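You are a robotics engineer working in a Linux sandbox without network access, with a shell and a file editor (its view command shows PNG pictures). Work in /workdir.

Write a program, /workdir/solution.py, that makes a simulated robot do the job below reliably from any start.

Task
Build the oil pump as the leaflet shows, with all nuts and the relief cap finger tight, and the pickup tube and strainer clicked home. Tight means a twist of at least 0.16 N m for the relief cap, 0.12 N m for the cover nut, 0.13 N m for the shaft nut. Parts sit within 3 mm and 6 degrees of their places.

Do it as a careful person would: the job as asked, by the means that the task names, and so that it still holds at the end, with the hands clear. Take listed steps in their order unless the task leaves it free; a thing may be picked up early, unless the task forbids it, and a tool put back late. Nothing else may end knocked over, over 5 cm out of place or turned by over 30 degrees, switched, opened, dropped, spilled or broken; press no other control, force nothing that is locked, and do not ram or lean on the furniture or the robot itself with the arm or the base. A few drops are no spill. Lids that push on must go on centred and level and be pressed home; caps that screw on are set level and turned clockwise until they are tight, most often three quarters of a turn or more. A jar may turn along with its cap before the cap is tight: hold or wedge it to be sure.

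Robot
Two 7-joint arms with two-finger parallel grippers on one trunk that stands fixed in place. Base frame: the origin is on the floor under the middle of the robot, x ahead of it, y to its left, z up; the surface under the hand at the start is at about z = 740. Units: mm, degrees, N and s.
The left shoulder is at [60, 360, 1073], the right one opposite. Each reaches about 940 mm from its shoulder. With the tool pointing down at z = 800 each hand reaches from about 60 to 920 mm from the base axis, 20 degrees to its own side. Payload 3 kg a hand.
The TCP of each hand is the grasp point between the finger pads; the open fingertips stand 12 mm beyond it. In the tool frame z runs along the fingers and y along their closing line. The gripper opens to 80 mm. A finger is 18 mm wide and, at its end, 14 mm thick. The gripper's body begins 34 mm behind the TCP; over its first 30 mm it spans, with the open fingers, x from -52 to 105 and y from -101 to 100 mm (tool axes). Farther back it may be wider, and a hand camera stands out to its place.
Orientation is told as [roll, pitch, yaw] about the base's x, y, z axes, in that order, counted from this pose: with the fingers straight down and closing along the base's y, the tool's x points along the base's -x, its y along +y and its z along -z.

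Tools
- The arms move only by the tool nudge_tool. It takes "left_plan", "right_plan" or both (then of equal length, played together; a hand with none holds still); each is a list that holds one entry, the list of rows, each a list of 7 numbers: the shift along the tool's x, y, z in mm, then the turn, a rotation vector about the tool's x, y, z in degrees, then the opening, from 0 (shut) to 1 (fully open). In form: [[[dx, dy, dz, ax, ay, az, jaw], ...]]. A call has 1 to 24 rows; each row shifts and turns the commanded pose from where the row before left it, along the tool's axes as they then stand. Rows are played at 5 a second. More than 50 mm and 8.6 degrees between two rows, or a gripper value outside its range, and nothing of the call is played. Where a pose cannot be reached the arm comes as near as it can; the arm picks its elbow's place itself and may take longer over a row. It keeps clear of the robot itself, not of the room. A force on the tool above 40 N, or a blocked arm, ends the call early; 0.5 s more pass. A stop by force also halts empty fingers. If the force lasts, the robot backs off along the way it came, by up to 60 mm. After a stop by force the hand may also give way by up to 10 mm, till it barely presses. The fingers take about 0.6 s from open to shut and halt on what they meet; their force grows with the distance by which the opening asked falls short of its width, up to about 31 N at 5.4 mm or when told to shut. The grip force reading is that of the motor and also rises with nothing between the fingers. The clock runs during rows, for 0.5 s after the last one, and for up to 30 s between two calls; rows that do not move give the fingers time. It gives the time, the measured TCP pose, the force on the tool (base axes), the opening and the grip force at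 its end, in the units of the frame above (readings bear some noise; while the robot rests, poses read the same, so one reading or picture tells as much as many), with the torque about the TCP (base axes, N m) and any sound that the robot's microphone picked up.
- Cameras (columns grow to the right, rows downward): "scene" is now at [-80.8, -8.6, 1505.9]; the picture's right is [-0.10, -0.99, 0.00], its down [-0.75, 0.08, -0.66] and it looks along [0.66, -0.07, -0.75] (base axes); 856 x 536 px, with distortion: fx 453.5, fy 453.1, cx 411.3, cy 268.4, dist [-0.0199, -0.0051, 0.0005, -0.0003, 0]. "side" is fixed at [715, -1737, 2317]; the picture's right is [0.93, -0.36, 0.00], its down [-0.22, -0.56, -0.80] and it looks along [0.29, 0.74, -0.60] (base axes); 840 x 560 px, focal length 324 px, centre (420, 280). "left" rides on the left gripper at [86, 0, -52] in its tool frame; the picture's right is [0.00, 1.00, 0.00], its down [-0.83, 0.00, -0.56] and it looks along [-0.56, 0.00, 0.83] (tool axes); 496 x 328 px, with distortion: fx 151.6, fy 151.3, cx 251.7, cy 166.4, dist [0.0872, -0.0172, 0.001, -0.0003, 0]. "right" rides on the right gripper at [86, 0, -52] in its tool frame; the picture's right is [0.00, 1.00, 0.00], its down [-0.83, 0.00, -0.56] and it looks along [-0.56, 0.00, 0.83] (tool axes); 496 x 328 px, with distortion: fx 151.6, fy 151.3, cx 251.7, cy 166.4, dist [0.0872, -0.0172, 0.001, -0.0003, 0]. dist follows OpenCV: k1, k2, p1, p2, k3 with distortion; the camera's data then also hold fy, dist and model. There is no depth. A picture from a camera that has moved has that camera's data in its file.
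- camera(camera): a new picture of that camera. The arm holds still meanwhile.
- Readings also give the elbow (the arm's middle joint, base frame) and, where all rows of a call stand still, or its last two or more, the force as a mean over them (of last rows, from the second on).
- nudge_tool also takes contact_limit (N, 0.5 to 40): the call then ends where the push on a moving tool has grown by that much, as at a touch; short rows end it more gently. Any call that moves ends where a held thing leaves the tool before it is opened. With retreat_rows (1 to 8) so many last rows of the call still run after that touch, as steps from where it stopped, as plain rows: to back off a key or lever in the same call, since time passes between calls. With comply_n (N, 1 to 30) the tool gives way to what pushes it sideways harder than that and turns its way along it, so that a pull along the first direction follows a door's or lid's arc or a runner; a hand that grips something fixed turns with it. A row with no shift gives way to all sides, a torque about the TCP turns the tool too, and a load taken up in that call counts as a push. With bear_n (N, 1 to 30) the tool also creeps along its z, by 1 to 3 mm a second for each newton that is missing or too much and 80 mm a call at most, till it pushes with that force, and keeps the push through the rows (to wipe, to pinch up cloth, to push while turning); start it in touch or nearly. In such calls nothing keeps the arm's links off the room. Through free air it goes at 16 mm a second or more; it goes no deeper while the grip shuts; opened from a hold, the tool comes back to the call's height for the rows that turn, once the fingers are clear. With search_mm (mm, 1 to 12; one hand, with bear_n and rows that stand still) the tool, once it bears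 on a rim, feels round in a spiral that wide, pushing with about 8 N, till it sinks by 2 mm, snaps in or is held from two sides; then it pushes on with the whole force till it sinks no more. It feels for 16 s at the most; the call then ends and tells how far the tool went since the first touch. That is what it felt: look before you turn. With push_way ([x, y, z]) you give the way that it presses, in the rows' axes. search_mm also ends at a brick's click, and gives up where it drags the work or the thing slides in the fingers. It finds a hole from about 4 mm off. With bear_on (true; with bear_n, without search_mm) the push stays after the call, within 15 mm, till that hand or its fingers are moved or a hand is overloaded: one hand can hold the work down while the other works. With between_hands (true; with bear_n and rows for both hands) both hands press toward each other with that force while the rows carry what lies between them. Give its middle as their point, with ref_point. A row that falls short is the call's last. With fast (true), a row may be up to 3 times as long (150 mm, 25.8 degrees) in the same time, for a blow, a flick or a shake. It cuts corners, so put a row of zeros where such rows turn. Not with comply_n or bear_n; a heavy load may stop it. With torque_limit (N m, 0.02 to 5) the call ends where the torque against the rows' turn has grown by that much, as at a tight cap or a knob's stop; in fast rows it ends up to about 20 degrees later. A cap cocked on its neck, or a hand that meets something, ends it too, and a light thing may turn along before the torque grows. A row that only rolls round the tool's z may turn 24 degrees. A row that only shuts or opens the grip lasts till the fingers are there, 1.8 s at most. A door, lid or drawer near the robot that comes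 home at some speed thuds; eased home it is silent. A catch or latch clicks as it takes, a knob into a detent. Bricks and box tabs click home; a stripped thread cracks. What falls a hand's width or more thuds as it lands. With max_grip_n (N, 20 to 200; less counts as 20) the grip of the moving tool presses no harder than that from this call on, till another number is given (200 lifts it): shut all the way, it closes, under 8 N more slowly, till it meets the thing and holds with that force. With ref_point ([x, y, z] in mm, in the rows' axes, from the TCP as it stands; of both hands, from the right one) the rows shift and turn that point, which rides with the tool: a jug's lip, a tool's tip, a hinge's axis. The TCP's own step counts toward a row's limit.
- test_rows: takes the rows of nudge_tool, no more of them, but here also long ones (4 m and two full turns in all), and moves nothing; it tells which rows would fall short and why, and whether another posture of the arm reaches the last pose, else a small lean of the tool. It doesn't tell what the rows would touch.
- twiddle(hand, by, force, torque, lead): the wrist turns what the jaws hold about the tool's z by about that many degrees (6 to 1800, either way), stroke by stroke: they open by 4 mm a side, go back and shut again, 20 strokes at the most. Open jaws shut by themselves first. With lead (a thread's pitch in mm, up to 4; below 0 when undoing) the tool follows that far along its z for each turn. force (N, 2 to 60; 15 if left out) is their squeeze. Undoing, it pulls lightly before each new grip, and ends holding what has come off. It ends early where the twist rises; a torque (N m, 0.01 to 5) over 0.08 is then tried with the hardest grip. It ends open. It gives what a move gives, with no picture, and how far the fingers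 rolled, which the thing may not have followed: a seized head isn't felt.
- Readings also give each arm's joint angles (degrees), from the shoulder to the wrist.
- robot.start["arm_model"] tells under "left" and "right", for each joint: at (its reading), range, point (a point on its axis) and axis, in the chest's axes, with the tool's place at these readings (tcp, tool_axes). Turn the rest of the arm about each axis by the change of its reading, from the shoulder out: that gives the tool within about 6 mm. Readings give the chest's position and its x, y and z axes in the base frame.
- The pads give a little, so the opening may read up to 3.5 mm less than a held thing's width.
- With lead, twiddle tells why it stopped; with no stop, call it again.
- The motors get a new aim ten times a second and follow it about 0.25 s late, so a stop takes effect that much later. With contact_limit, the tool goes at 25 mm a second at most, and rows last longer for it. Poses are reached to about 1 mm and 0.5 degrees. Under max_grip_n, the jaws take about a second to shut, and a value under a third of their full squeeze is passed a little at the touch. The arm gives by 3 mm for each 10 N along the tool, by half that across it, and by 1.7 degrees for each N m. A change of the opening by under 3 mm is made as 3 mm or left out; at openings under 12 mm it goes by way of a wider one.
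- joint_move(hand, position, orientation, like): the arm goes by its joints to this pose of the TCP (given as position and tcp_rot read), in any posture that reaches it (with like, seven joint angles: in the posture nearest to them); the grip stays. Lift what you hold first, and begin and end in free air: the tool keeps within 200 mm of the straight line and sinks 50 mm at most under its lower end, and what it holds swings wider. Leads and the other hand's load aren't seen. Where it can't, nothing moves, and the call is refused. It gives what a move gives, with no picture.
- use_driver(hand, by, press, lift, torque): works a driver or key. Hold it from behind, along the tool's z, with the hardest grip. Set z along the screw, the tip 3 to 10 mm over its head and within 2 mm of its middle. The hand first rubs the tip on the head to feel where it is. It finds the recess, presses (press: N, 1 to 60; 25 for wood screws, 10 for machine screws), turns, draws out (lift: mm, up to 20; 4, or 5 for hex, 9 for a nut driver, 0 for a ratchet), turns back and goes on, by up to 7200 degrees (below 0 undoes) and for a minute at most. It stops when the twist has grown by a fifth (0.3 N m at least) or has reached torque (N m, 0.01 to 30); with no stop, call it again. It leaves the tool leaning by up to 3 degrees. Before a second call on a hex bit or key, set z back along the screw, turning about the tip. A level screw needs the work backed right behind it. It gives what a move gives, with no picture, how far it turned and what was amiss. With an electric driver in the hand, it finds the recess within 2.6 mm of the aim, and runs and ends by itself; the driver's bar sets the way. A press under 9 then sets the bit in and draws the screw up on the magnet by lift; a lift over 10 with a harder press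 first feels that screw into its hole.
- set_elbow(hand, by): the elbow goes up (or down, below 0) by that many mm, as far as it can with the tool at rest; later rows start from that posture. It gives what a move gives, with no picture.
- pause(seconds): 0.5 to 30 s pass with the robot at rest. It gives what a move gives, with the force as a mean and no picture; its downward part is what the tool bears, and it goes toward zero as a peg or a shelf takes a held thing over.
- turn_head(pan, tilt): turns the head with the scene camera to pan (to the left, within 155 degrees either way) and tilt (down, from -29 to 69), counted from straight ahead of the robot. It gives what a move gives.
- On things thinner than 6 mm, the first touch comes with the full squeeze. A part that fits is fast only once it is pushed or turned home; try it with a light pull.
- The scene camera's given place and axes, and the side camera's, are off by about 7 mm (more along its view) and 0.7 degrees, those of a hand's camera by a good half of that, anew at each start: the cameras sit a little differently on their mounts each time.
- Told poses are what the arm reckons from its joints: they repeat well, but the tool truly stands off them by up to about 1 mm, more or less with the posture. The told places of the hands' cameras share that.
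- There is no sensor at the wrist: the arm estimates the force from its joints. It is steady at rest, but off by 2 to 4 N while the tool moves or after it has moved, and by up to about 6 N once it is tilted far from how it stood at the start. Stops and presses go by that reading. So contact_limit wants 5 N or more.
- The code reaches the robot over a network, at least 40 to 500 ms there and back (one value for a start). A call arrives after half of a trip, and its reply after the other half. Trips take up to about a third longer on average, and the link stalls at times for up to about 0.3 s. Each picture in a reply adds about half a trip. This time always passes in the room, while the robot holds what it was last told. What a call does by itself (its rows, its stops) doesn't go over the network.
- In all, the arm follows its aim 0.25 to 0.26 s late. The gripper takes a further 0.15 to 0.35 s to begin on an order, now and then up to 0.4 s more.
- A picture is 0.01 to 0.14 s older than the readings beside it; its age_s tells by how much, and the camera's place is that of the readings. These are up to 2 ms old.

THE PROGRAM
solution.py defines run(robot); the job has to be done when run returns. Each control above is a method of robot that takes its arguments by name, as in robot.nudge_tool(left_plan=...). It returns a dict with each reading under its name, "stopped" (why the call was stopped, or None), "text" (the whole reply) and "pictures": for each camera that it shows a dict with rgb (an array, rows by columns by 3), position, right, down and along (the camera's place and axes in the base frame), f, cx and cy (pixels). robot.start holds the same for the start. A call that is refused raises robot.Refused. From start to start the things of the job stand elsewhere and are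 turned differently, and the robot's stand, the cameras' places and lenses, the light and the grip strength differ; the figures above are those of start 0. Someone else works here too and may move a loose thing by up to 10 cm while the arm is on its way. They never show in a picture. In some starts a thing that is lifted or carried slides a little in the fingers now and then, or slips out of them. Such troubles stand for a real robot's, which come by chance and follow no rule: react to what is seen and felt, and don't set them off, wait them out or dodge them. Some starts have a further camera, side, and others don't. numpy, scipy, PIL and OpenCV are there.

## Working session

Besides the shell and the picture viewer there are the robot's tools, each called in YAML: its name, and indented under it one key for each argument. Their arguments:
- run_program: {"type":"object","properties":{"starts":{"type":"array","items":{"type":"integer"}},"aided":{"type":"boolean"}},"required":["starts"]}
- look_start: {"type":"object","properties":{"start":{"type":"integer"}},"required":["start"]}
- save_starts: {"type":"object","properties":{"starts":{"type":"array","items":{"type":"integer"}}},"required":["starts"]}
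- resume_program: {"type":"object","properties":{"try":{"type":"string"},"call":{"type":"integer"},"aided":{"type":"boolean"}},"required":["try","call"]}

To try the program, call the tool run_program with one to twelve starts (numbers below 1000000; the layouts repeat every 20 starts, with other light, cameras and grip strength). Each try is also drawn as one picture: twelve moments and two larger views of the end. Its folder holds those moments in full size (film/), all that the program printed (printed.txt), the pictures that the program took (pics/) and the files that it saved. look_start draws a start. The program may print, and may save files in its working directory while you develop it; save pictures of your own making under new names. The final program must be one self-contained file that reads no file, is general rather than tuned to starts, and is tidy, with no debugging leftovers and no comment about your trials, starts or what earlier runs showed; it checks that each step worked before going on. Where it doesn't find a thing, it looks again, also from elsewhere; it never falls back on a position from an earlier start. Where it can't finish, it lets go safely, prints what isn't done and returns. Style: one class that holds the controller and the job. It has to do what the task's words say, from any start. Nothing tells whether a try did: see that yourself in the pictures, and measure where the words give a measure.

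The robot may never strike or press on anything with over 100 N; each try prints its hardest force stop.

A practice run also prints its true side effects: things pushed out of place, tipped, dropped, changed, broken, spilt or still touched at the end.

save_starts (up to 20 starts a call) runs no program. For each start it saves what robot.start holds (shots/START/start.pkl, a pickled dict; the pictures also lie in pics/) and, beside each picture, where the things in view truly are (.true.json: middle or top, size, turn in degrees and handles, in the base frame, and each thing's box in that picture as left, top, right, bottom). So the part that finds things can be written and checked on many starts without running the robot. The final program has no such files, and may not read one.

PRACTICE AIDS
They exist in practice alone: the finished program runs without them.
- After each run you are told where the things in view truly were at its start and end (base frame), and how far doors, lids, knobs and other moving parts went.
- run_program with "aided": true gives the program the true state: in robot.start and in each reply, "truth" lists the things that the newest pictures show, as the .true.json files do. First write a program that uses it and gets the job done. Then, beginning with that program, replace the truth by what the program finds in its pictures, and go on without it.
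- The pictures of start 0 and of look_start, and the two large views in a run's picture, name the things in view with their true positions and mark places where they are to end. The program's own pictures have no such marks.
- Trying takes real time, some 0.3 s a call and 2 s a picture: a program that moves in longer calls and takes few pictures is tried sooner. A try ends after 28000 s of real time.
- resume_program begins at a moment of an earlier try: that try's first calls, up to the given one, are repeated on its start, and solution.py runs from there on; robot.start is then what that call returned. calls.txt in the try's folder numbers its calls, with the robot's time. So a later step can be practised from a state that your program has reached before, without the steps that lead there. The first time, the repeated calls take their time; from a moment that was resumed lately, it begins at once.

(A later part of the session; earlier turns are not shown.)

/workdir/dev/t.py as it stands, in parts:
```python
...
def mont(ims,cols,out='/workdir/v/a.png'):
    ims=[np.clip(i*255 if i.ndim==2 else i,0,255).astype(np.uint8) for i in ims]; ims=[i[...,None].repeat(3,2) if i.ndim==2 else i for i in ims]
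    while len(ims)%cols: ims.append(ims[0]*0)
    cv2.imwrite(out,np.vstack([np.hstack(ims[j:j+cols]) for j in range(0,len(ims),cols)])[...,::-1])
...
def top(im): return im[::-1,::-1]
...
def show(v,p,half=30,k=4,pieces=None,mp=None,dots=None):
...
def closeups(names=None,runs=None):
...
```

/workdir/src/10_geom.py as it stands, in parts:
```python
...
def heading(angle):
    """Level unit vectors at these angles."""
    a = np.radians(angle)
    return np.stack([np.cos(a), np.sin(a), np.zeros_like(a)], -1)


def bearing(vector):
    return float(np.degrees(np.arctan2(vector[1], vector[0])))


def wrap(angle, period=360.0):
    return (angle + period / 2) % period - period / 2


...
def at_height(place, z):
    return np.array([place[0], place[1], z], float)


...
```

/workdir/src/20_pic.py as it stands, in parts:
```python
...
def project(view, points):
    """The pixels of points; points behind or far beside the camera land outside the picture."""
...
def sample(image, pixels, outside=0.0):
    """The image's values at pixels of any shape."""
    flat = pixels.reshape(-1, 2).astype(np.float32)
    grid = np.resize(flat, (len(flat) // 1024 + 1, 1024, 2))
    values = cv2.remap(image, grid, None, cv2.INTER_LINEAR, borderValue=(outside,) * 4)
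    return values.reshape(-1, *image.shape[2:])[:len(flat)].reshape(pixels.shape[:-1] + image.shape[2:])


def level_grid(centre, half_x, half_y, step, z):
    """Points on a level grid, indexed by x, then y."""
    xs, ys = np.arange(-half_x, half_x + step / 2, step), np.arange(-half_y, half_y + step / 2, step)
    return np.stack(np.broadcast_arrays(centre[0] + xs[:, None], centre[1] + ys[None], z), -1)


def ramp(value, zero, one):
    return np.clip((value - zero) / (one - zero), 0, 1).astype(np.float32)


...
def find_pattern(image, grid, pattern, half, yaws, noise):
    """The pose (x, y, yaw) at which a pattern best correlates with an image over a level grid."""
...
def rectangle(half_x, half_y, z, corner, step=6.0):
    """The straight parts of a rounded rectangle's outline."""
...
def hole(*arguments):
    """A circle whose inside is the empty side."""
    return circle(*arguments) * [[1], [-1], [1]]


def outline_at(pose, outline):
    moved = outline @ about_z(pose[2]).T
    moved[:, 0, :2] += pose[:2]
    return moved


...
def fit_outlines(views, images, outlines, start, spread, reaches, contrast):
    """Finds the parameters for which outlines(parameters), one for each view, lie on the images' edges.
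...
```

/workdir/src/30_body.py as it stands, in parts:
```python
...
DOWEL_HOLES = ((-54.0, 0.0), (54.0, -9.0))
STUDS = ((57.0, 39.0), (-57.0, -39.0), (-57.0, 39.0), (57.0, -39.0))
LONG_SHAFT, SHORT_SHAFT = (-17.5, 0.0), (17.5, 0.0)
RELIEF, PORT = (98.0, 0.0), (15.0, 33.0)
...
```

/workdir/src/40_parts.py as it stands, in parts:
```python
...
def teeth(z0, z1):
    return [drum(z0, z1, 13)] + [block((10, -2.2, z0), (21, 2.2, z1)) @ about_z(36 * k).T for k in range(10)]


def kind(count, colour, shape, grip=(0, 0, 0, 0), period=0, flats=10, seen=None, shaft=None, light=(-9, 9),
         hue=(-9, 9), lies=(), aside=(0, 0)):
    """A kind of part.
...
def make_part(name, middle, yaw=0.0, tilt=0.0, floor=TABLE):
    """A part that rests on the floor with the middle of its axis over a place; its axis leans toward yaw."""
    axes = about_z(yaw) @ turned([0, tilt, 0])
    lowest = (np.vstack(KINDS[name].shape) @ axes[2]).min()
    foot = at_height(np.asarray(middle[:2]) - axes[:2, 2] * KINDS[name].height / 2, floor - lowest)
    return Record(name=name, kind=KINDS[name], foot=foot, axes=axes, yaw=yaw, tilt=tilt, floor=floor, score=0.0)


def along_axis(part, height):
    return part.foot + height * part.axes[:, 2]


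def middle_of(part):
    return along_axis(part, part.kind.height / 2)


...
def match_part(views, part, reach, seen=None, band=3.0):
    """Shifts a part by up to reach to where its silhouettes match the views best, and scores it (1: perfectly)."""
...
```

View /workdir/v/a.png

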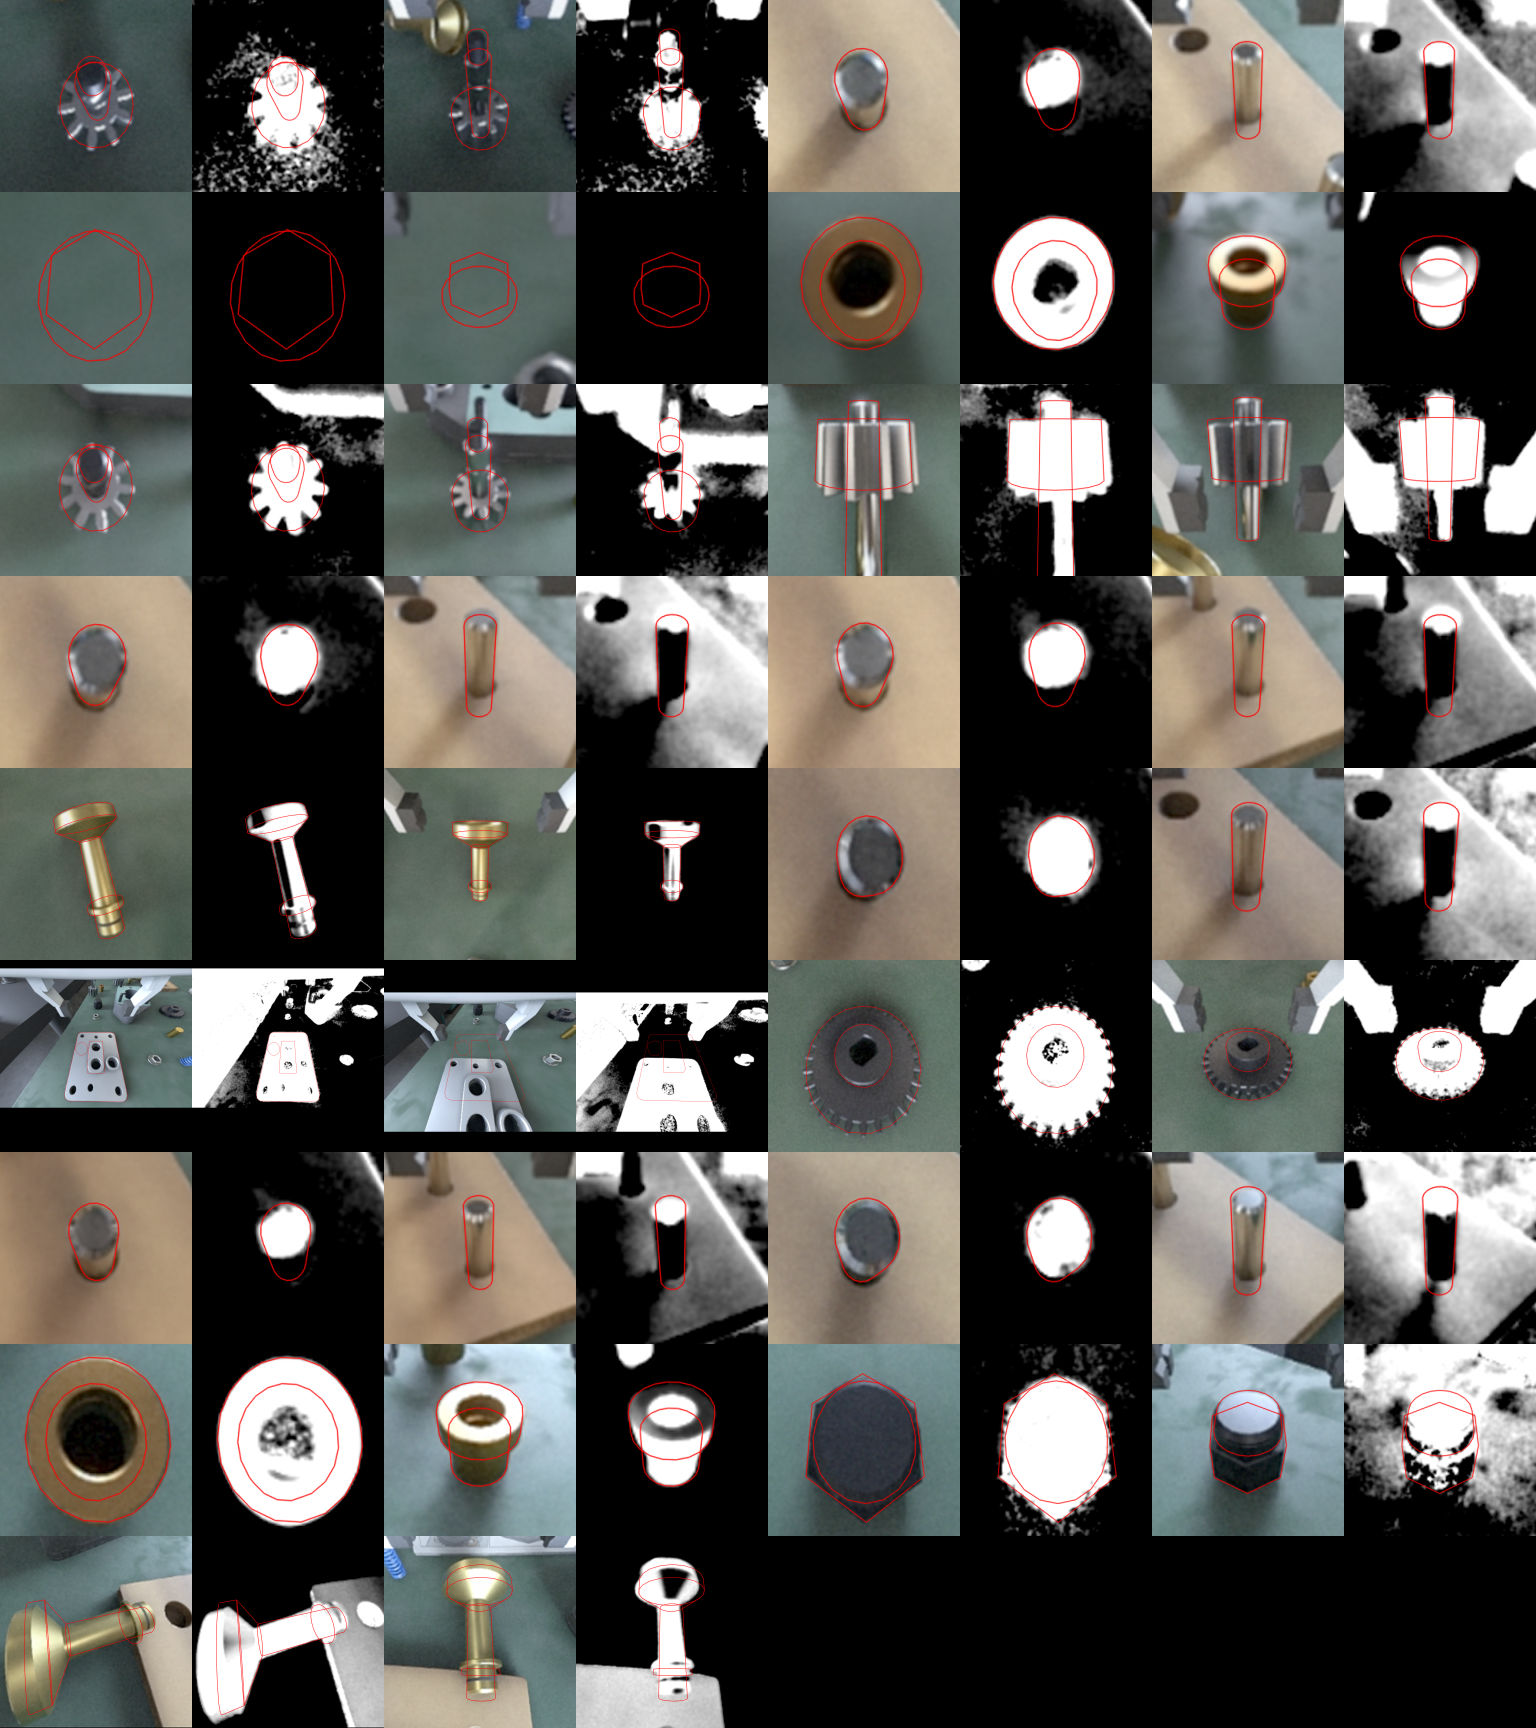

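```bash
cd /workdir && cat > src/45_close.py <<'E'

# --------------------------------------------------------------------------- a part from close by

def slot_outline():
    arcs = hole(0, 0, 20, 7.4, 32)
    flats = rectangle(20, 5.4, 20, 15.8, 1.2) * [[1], [-1], [1]]
    return np.concatenate([arcs[np.abs(arcs[:, 0, 1]) < 4.5], flats[np.abs(flats[:, 0, 1]) < 6][:16]])


def cover_outline(z):
    holes = [hole(*place, z + 10, 5.7, 12) for place in STUDS] + [hole(*place, z + 10, 5.4, 12) for place in DOWEL_HOLES]
    bores = [hole(*place, z + 22, 10.2) for place in (LONG_SHAFT, SHORT_SHAFT)] + [hole(*PORT, z + 24, 9.3)]
    return np.concatenate([rectangle(70, 52, z + 10, 10)] + holes + bores)


def best_of(views, parts, reach, seen=None):
    return max((match_part(views, part, reach, seen, 2.0) for part in parts), key=lambda part: part.score)


def variants(part, turns=(0,), tilts=(0,)):
    return [make_part(part.name, middle_of(part), part.yaw + turn, part.tilt + tilt, part.floor)
            for turn in turns for tilt in tilts]


def hexagon_yaw(view, part):
    """The turn of a nut, from how sharply the picture changes across the edges of its top."""
    yaws, share = np.arange(0.0, 60.0, 2.0), np.linspace(0.08, 0.92, 9)[:, None]
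    corners = (part.kind.shape[1][0, 0] - 0.3) * heading(yaws[:, None] + np.arange(0, 361, 60))
    edges = corners[:, :-1, None] * (1 - share) + corners[:, 1:, None] * share
    pixels = project(view, along_axis(part, part.kind.height) + edges)
    along = pixels[:, :, -1:] - pixels[:, :, :1]
    along /= np.linalg.norm(along, axis=-1, keepdims=True)
    across, image = along[..., ::-1] * [1, -1], np.dstack([view.light, view.maps[part.kind.colour]])
    change = [sum(np.linalg.norm(sample(image, pixels + k * across + 0.6 * way)
                                 - sample(image, pixels + k * across - 0.6 * way), axis=-1) for k in (-0.6, 0, 0.6))
              for way in (across, along)]
    energy = (np.sqrt(change[0]) - np.sqrt(change[1])).sum((1, 2))
    return bearing(np.maximum(energy - np.median(energy), 0) ** 2 @ heading(6 * yaws)) / 6


def slot_pose(view, part):
    """The place and turn of the drive gear's slot."""
    def darkness(points):
        return -ramp(np.maximum(np.linalg.norm(points, axis=-1) - 7.4, np.abs(points[..., 1]) - 5.4), 0.4, -0.4)

    grid = level_grid(part.foot, 16, 16, 0.4, part.foot[2] + part.kind.height - 0.5)
    image = sample(view.light, project(view, grid))
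    return find_pattern(np.minimum(image, np.median(image)), grid, darkness, (10, 10), np.arange(0, 180, 1.5), 0.02)[0]


def cover_pose(views, pose, z, spread):
    """The pose of the cover with its foot at this height, and the share of its outline that was found."""
    outline = cover_outline(z)
    return fit_outlines(views, [view.light for view in views], lambda pose: [outline_at(pose, outline)] * len(views),
                        pose, spread, (6, 4, 3, 2, 2), 0.1)


def refine(view, part):
    """A part's exact place and turn from a picture taken close above it."""
    if part.tilt % 180:
        for step in (3.0, 1.0):
            tilts = step * np.arange(-2, 5) if part.name == "tube" and step > 1 else [0]
            part = best_of([view], variants(part, step * np.arange(-3, 4), tilts), 8)
        return part
    seen = teeth(31, 32) if part.kind.period == 36 else None
    turns = np.arange(0, part.kind.period, 2.0) if part.kind.period in (36, 60) else [0]
    found = best_of([view], variants(part, turns), 8, seen)
    pose = np.array([*found.foot[:2], found.yaw])
    if "nut" in part.name:
        pose[2] = hexagon_yaw(view, found)
    elif part.name == "drive gear":
        pose = slot_pose(view, found)
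    elif part.name == "cover":
        pose = max((cover_pose([view], pose + [0, 0, half], part.floor, (4, 4, 3)) for half in (0, 180)),
                   key=lambda fit: fit[1])[0]
    return Record(**{**vars(make_part(part.name, pose, pose[2], part.tilt, part.floor)), "score": found.score})
E
python - <<'E'
p='/workdir/src/45_close.py'; s=open(p).read()
a=s.index("def slot_outline"); b=s.index("def cover_outline"); open(p,'w').write(s[:a]+s[b:])
E
cat > dev/q8.py <<'E'
exec(open('/workdir/dev/t.py').read())
ims=[]
for r,p,v,u,t in closeups(['cover','drive gear','tube']):
    t0=time.time(); q=refine(v,p); s=match_part([v],q,4,None,2.); w=refine(u,q)
    ex=''
    if p.name=='cover':
        ex=[round(cover_pose([v],[*q.foot[:2],q.yaw+h],740,(4,4,3))[1],2) for h in(0,180)]
        if len(ims)<8: ims.append(cv2.resize(show(v,at_height(q.foot,750),140,2,dots=outline_at([*q.foot[:2],q.yaw],cover_outline(740))[:,0]),(400,400),interpolation=cv2.INTER_AREA))
    print(p.name[:5],r,'yaw err',t and round(wrap(q.yaw-t['yaw'],360 if p.name=='cover' else 180),1),'vs silh',(q.foot-s.foot)[:2],'hover',(middle_of(w)-middle_of(q))[:2],round(wrap(w.yaw-q.yaw,180),1),'tilt',q.tilt,w.tilt,round(q.score,2),ex,round(time.time()-t0,1))
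mont(ims,4)
E
python dev/q8.py | sort
```

```text
cover 40 yaw err -0.1 vs silh [-0.81 -0.18] hover [-0.37  0.26] 0.0 tilt 0 0 0.76 [np.float64(0.56), np.float64(0.5)] 0.1
cover 41 yaw err 0.3 vs silh [-0.39 -0.01] hover [-0.1   0.18] -0.0 tilt 0 0 0.79 [np.float64(0.74), np.float64(0.62)] 0.1
cover 45 yaw err -0.6 vs silh [-0.09 -0.33] hover [-0.57 -0.25] -0.0 tilt 0 0 0.86 [np.float64(0.8), np.float64(0.68)] 0.1
cover 46 yaw err -0.2 vs silh [-0.08  0.  ] hover [ 0.41 -0.21] -0.1 tilt 0 0 0.85 [np.float64(0.86), np.float64(0.7)] 0.1
cover 47 yaw err 0.5 vs silh [ 0.02 -0.52] hover [-7.25 -4.83] -1.3 tilt 0 0 0.77 [np.float64(0.75), np.float64(0.63)] 0.1
cover 49 yaw err -0.6 vs silh [-0.18 -0.58] hover [-0.12 -0.02] -0.1 tilt 0 0 0.78 [np.float64(0.8), np.float64(0.66)] 0.1
cover 50 yaw err -0.5 vs silh [-1.42 -0.18] hover [-0.13 -0.12] 0.1 tilt 0 0 0.75 [np.float64(0.73), np.float64(0.59)] 0.0
cover 51 yaw err -0.8 vs silh [-0.46 -0.37] hover [-0.69 -0.25] -0.1 tilt 0 0 0.84 [np.float64(0.63), np.float64(0.51)] 0.0
cover 57 yaw err 0.5 vs silh [-0.73 -0.  ] hover [-0.44 -0.03] 0.1 tilt 0 0 0.79 [np.float64(0.64), np.float64(0.55)] 0.1
cover 58 yaw err 0.3 vs silh [ 0.27 -1.07] hover [-0.14  0.07] 0.1 tilt 0 0 0.69 [np.float64(0.48), np.float64(0.38)] 0.1
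drive 40 yaw err 2.0 vs silh [0.19 0.28] hover [0.91 0.21] 0.0 tilt 0 0 0.54  0.7
drive 41 yaw err -2.5 vs silh [ 0.07 -0.53] hover [-0.07 -0.73] -4.5 tilt 0 0 0.51  0.7
drive 45 yaw err -1.0 vs silh [0.15 0.14] hover [-0.52  0.28] 1.5 tilt 0 0 0.52  0.7
drive 46 yaw err -1.5 vs silh [-0.25  0.77] hover [ 0.67 -0.48] -1.5 tilt 0 0 0.51  0.7
drive 47 yaw err -3.5 vs silh [ 0.77 -0.87] hover [ 0.19 -0.12] 1.5 tilt 0 0 0.54  0.7
drive 49 yaw err 4.0 vs silh [-0.45 -1.12] hover [ 0.5  -0.54] 7.5 tilt 0 0 0.54  0.7
drive 50 yaw err -4.0 vs silh [0.32 0.01] hover [0.78 0.31] -4.5 tilt 0 0 0.5  0.7
drive 51 yaw err -2.0 vs silh [-0.76  0.85] hover [0.22 0.1 ] 0.0 tilt 0 0 0.59  0.7
drive 57 yaw err -3.5 vs silh [-0.07  0.01] hover [0.27 0.52] -1.5 tilt 0 0 0.51  0.7
drive 58 yaw err -2.0 vs silh [-1.22 -1.23] hover [ 0.58 -0.12] -7.5 tilt 0 0 0.52  0.7
tube 40 yaw err None vs silh [0.03 0.06] hover [0.01 0.02] 0.0 tilt 77.1 77.1 0.6  0.2
tube 41 yaw err None vs silh [-0.06  0.12] hover [ 0.23 -0.31] 0.0 tilt 77.1 77.1 0.69  0.2
tube 45 yaw err None vs silh [ 0.02 -0.01] hover [ 0.   -0.11] 0.0 tilt 77.1 77.1 0.51  0.2
tube 49 yaw err None vs silh [-0.01 -0.01] hover [0.36 0.91] -1.0 tilt 77.1 77.1 0.67  0.2
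tube 51 yaw err None vs silh [-0.08  0.04] hover [-0.14  0.67] 0.0 tilt 86.1 86.1 0.65  0.2
tube 57 yaw err None vs silh [ 0.13 -0.02] hover [-1.06 -1.06] 0.0 tilt 77.1 77.1 0.77  0.2
tube 58 yaw err None vs silh [-0.05  0.08] hover [-0.54  0.26] -1.0 tilt 74.1 77.1 0.68  0.2
```

View /workdir/v/a.png

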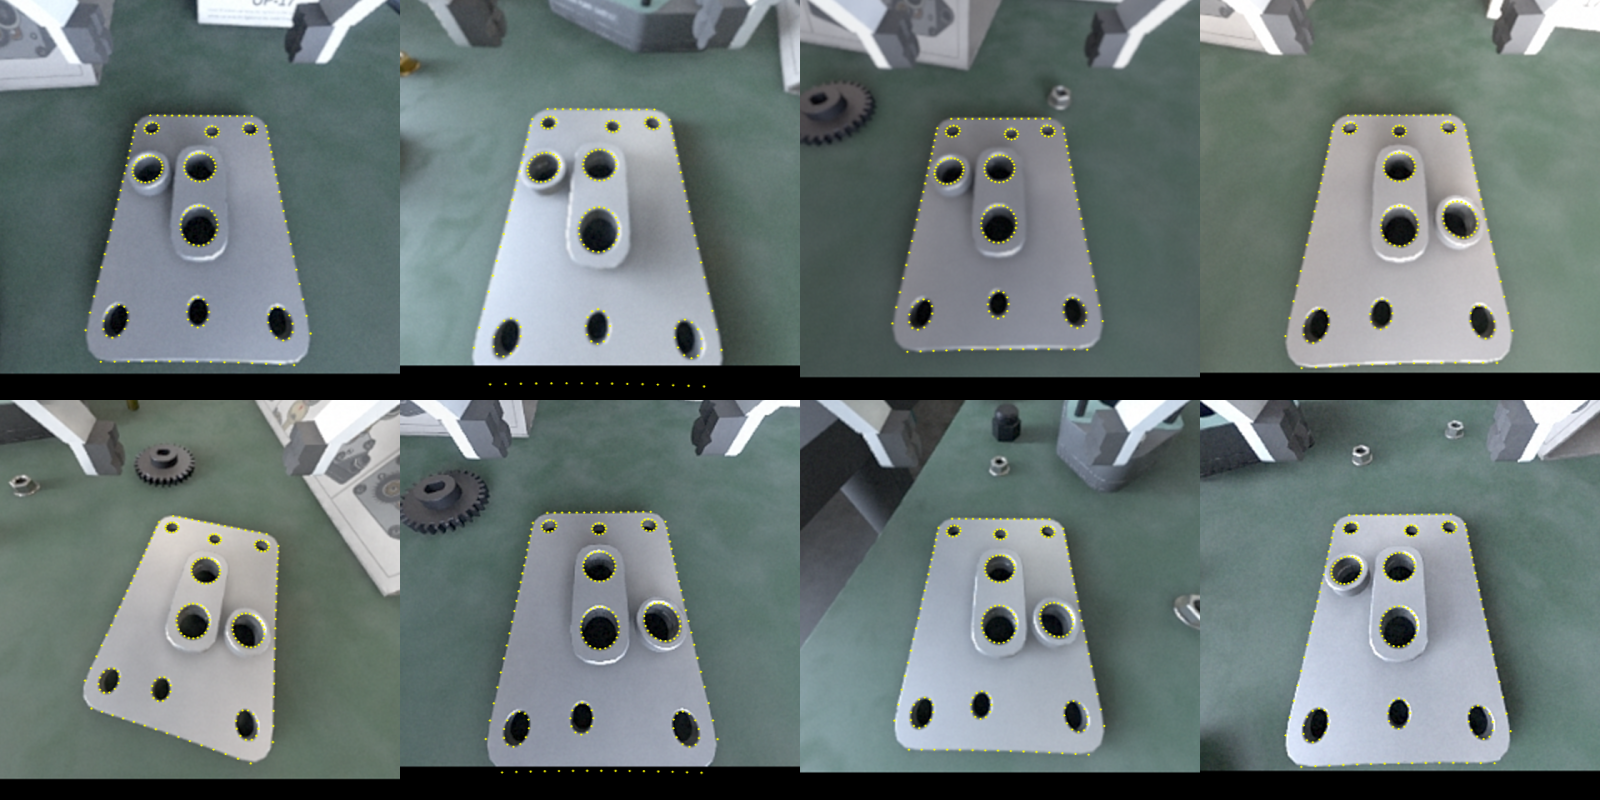

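```bash
cd /workdir; ls; ls src dev; cat mk.sh; wc -l src/*; cat src/10_geom.py src/20_pic.py
```

```text
dev
mk.sh
pics
runs
shots
solution.py
src
start0
v
dev:
arm.py
base.py
c1.py
c2.py
cal.pkl
cal0.pkl
e1.py
e10.py
e11.py
e12.py
e13.py
e14.py
e15.py
e16.py
e2.py
e3.py
e4.py
e5.py
e6.py
e7.py
e8.py
e9.py
fit.py
found.pkl
g1.pkl
g1.py
g2.py
g3.py
g4.py
hook.py
kin.py
mont.py
p1.py
p10.py
p2.py
p3.py
p4.py
p5.py
p6.py
p7.py
p8.py
p9.py
q1.py
q2.py
q3.py
q4.py
q5.py
q6.py
q7.py
q8.py
t.py
t1.py
t2.py

src:
10_geom.py
20_pic.py
30_body.py
40_parts.py
45_close.py
50_room.py
70_control.py
#!/bin/bash
cd /workdir; cat src/[1-8]*.py "$@" > solution.py; python -c "import solution"
   68 src/10_geom.py
  172 src/20_pic.py
   55 src/30_body.py
  291 src/40_parts.py
   70 src/45_close.py
  144 src/50_room.py
  186 src/70_control.py
  986 total
"""Builds the oil pump of the leaflet from the parts that lie on the bench.

Lengths are in mm, angles in degrees, forces in N; places are in the robot's base frame
unless a name or comment says otherwise.
"""
import functools
import itertools
from types import SimpleNamespace as Record

import cv2
import numpy as np
from scipy import ndimage
from scipy.spatial import ConvexHull
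from scipy.spatial.transform import Rotation

TABLE = 740.0
UP = np.array([0.0, 0.0, 1.0])
HANDS = ("left", "right")


# --------------------------------------------------------------------------- geometry

def turned(vector):
    """The rotation matrix of a rotation vector."""
    return cv2.Rodrigues(np.radians(np.asarray(vector, float)))[0]


def turn_between(a, b):
    """The rotation vector, in the axes of a, that turns orientation a into b."""
    return Rotation.from_matrix(a.T @ b).as_rotvec(degrees=True)


def about_z(angle):
    return turned([0, 0, angle])


def tool_axes(yaw, pitch=0.0, roll=0.0):
    """The tool's axes as columns. A pitch below 0 swings the fingers away from the camera."""
    return about_z(yaw) @ turned([0, pitch, 0]) @ turned([roll, 0, 0]) @ np.diag([-1.0, 1.0, -1.0])


def heading(angle):
    """Level unit vectors at these angles."""
    a = np.radians(angle)
    return np.stack([np.cos(a), np.sin(a), np.zeros_like(a)], -1)


def bearing(vector):
    return float(np.degrees(np.arctan2(vector[1], vector[0])))


def wrap(angle, period=360.0):
    return (angle + period / 2) % period - period / 2


def apart(a, b):
    """The level distance of two places."""
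    return float(np.hypot(a[0] - b[0], a[1] - b[1]))


def at_height(place, z):
    return np.array([place[0], place[1], z], float)


def placed(pose, points):
    """Points given in the frame (x, y, yaw) of a thing, in the base frame."""
    return np.asarray(points, float) @ about_z(pose[2]).T + [pose[0], pose[1], 0.0]


# --------------------------------------------------------------------------- pictures

def make_view(picture, tool=None):
    """A picture with its camera and its colour maps; tool gives the axes of a hand that bears it."""
    rgb = picture["rgb"].astype(np.float32)
    view = Record(rgb=rgb, tool=tool,
                  told_place=np.array(picture["position"], float),
                  told_axes=np.array([picture["right"], picture["down"], picture["along"]], float),
                  focal=np.array([picture["f"], picture.get("fy", picture["f"])]),
                  centre=np.array([picture["cx"], picture["cy"]]),
                  dist=np.array(picture.get("dist", np.zeros(5)), float),
                  clear=np.ones(rgb.shape[:2], np.float32))
    view.place, view.axes = view.told_place, view.told_axes
    return view


def remount(view, error):
    """Corrects a hand camera for its mounting error (shift and turn in the tool's axes)."""
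    view.place = view.told_place + view.tool @ error[:3]
    view.axes = view.told_axes @ turned(view.tool @ error[3:]).T


def project(view, points):
    """The pixels of points; points behind or far beside the camera land outside the picture."""
    local = (np.asarray(points, float) - view.place) @ view.axes.T
    depth = np.maximum(local[..., 2], 1e-3)
    x, y = local[..., 0] / depth, local[..., 1] / depth
    r2 = np.minimum(x * x + y * y, 4.0)
    k1, k2, p1, p2, k3 = view.dist
    gain = 1 + r2 * (k1 + r2 * (k2 + r2 * k3))
    bent = np.stack([x * gain + 2 * p1 * x * y + p2 * (r2 + 2 * x * x),
                     y * gain + p1 * (r2 + 2 * y * y) + 2 * p2 * x * y], -1)
    return np.clip(bent * view.focal + view.centre, -3000, 3000)


def sample(image, pixels, outside=0.0):
    """The image's values at pixels of any shape."""
    flat = pixels.reshape(-1, 2).astype(np.float32)
    grid = np.resize(flat, (len(flat) // 1024 + 1, 1024, 2))
    values = cv2.remap(image, grid, None, cv2.INTER_LINEAR, borderValue=(outside,) * 4)
    return values.reshape(-1, *image.shape[2:])[:len(flat)].reshape(pixels.shape[:-1] + image.shape[2:])


def level_grid(centre, half_x, half_y, step, z):
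    """Points on a level grid, indexed by x, then y."""
    xs, ys = np.arange(-half_x, half_x + step / 2, step), np.arange(-half_y, half_y + step / 2, step)
    return np.stack(np.broadcast_arrays(centre[0] + xs[:, None], centre[1] + ys[None], z), -1)


def ramp(value, zero, one):
    return np.clip((value - zero) / (one - zero), 0, 1).astype(np.float32)


def add_colour_maps(view):
    """Adds the maps that tell the materials apart; all are relative to the bench's own colour."""
    logs = np.log(cv2.GaussianBlur(view.rgb, (0, 0), 0.7) + 6)
    red, green, blue = logs[..., 0], logs[..., 1], logs[..., 2]
    greenness, warmth, light = green - (red + blue) / 2, red - blue, logs.mean(-1)
    bench = (greenness > 0.09) & (np.abs(warmth + 0.1) < 0.25)
    if bench.mean() < 0.02:
        bench = greenness >= np.quantile(greenness, 0.9)
    view.bench_colour = np.median(view.rgb[bench], 0)
    view.green = greenness / np.median(greenness[bench])
    view.warm = warmth - np.median(warmth[bench]) - 0.12
    view.light = light - np.median(light[bench])
    view.orange = red - green - np.median((red - green)[bench]) - 0.21
    view.maps = {"grey": ramp(view.green, 0.8, 0.3) * ramp(np.abs(view.warm), 0.4, 0.2),
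                 "warm": ramp(view.warm, 0.15, 0.5),
                 "blue": ramp(view.warm, -0.3, -0.65)}
    view.thing = np.maximum(ramp(view.green, 0.8, 0.3), view.maps["warm"])
    return view


def find_pattern(image, grid, pattern, half, yaws, noise):
    """The pose (x, y, yaw) at which a pattern best correlates with an image over a level grid."""
    step = grid[1, 0, 0] - grid[0, 0, 0]
    radius = step * np.ceil(np.hypot(*half) / step)
    offsets = level_grid((0, 0), radius, radius, step, 0.0)
    image, best = image.astype(np.float32), (None, -1.0)
    for yaw in yaws:
        own = offsets @ about_z(yaw)
        window = ((np.abs(own[..., 0]) <= half[0]) & (np.abs(own[..., 1]) <= half[1])).astype(np.float32)
        window /= window.sum()
        values = pattern(own)
        values = values - (values * window).sum()
        kernel = values * window / np.sqrt((values ** 2 * window).sum())
        variance = cv2.filter2D(image ** 2, -1, window) - cv2.filter2D(image, -1, window) ** 2
        match = cv2.filter2D(image, -1, kernel.astype(np.float32)) / np.sqrt(np.maximum(variance, 0) + noise ** 2)
        if match.max() > best[1]:
            best = np.array([*grid.reshape(-1, 3)[match.argmax(), :2], yaw]), float(match.max())
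    return best


def circle(x, y, z, radius, count=24):
    """An outline: rows of place, outward direction and tangent."""
    out = heading(np.arange(count) * 360.0 / count)
    return np.stack([[x, y, z] + radius * out, out, np.cross(UP, out)], 1)


def rectangle(half_x, half_y, z, corner, step=6.0):
    """The straight parts of a rounded rectangle's outline."""
    rows = []
    for angle, (reach, half) in zip((0, 90, 180, 270), ((half_x, half_y), (half_y, half_x)) * 2):
        out, along = heading(angle), heading(angle + 90)
        rows += [(reach * out + s * along + z * UP, out, along)
                 for s in np.linspace(corner - half, half - corner, int(2 * (half - corner) / step) + 1)]
    return np.array(rows)


def hole(*arguments):
    """A circle whose inside is the empty side."""
    return circle(*arguments) * [[1], [-1], [1]]


def outline_at(pose, outline):
    moved = outline @ about_z(pose[2]).T
    moved[:, 0, :2] += pose[:2]
    return moved


def find_edges(view, image, outline, reach):
    """Where, across each point of an outline, the image falls most steeply outward.

    Returns the edge's pixels, its normals in the picture and how far the image falls per pixel.
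    """
    pixels = project(view, outline[:, 0])
    along = project(view, outline[:, 0] + 0.1 * outline[:, 2]) - pixels
    normals = along[:, ::-1] * [1, -1] / (np.linalg.norm(along, axis=1, keepdims=True) + 1e-9)
    outward = project(view, outline[:, 0] + 0.1 * outline[:, 1]) - pixels
    normals *= np.sign((normals * outward).sum(1, keepdims=True))
    steps = np.arange(-reach - 2, reach + 2.01, 0.25)
    across = pixels[:, None] + steps[:, None] * normals[:, None]
    profile = sample(image, across)
    fall, steps = (profile[:, :-6] - profile[:, 6:]) / 1.5, steps[3:-3]
    best = np.argmax(fall * np.exp(-0.5 * (steps / reach) ** 2), 1)
    peak = np.take_along_axis(fall, best[:, None], 1)
    near = np.abs(steps - steps[best, None]) < 1.6
    weights = np.maximum(fall - 0.6 * peak, 0) * near + 1e-9 * near
    offset = (weights * steps).sum(1) / weights.sum(1)
    seen = sample(view.clear, across[:, ::4]).min(1) > 0.99
    return pixels + offset[:, None] * normals, normals, np.where(seen, peak[:, 0], np.nan)


def fit_outlines(views, images, outlines, start, spread, reaches, contrast):
    """Finds the parameters for which outlines(parameters), one for each view, lie on the images' edges.

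    spread is how far each parameter is expected to be off. Returns the parameters and the share
    of the visible outline that found its edge.
    """
    start, spread = np.array(start, float), np.array(spread, float)
    found = start.copy()

    def misses(parameters):
        return np.concatenate([((project(view, outline[:, 0]) - pixels) * normals).sum(1) for
                               view, outline, (pixels, normals, _) in zip(views, outlines(parameters), edges)])

    for reach in reaches:
        edges = [find_edges(*row, reach) for row in zip(views, images, outlines(found))]
        fall = np.concatenate([edge[2] for edge in edges])
        trust = ramp(np.nan_to_num(fall), 0.3 * contrast, contrast)
        miss = misses(found)
        slope = np.stack([(misses(found + 0.01 * step) - miss) / 0.01 for step in np.diag(spread)], 1)
        change = np.zeros(len(found))
        for width in (reach, reach / 2, reach / 4, reach / 4):
            weight = trust / (1 + ((miss + slope @ change) / width) ** 2) / 0.5 ** 2
            change = -np.linalg.solve(slope.T * weight @ slope + np.eye(len(found)),
                                      slope.T * weight @ miss + (found - start) / spread)
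        found += change * spread
    on_edge = (np.abs(misses(found)) < 1.0) & (trust > 0.3)
    return found, on_edge.sum() / max(np.isfinite(fall).sum(), 0.3 * len(fall))
```

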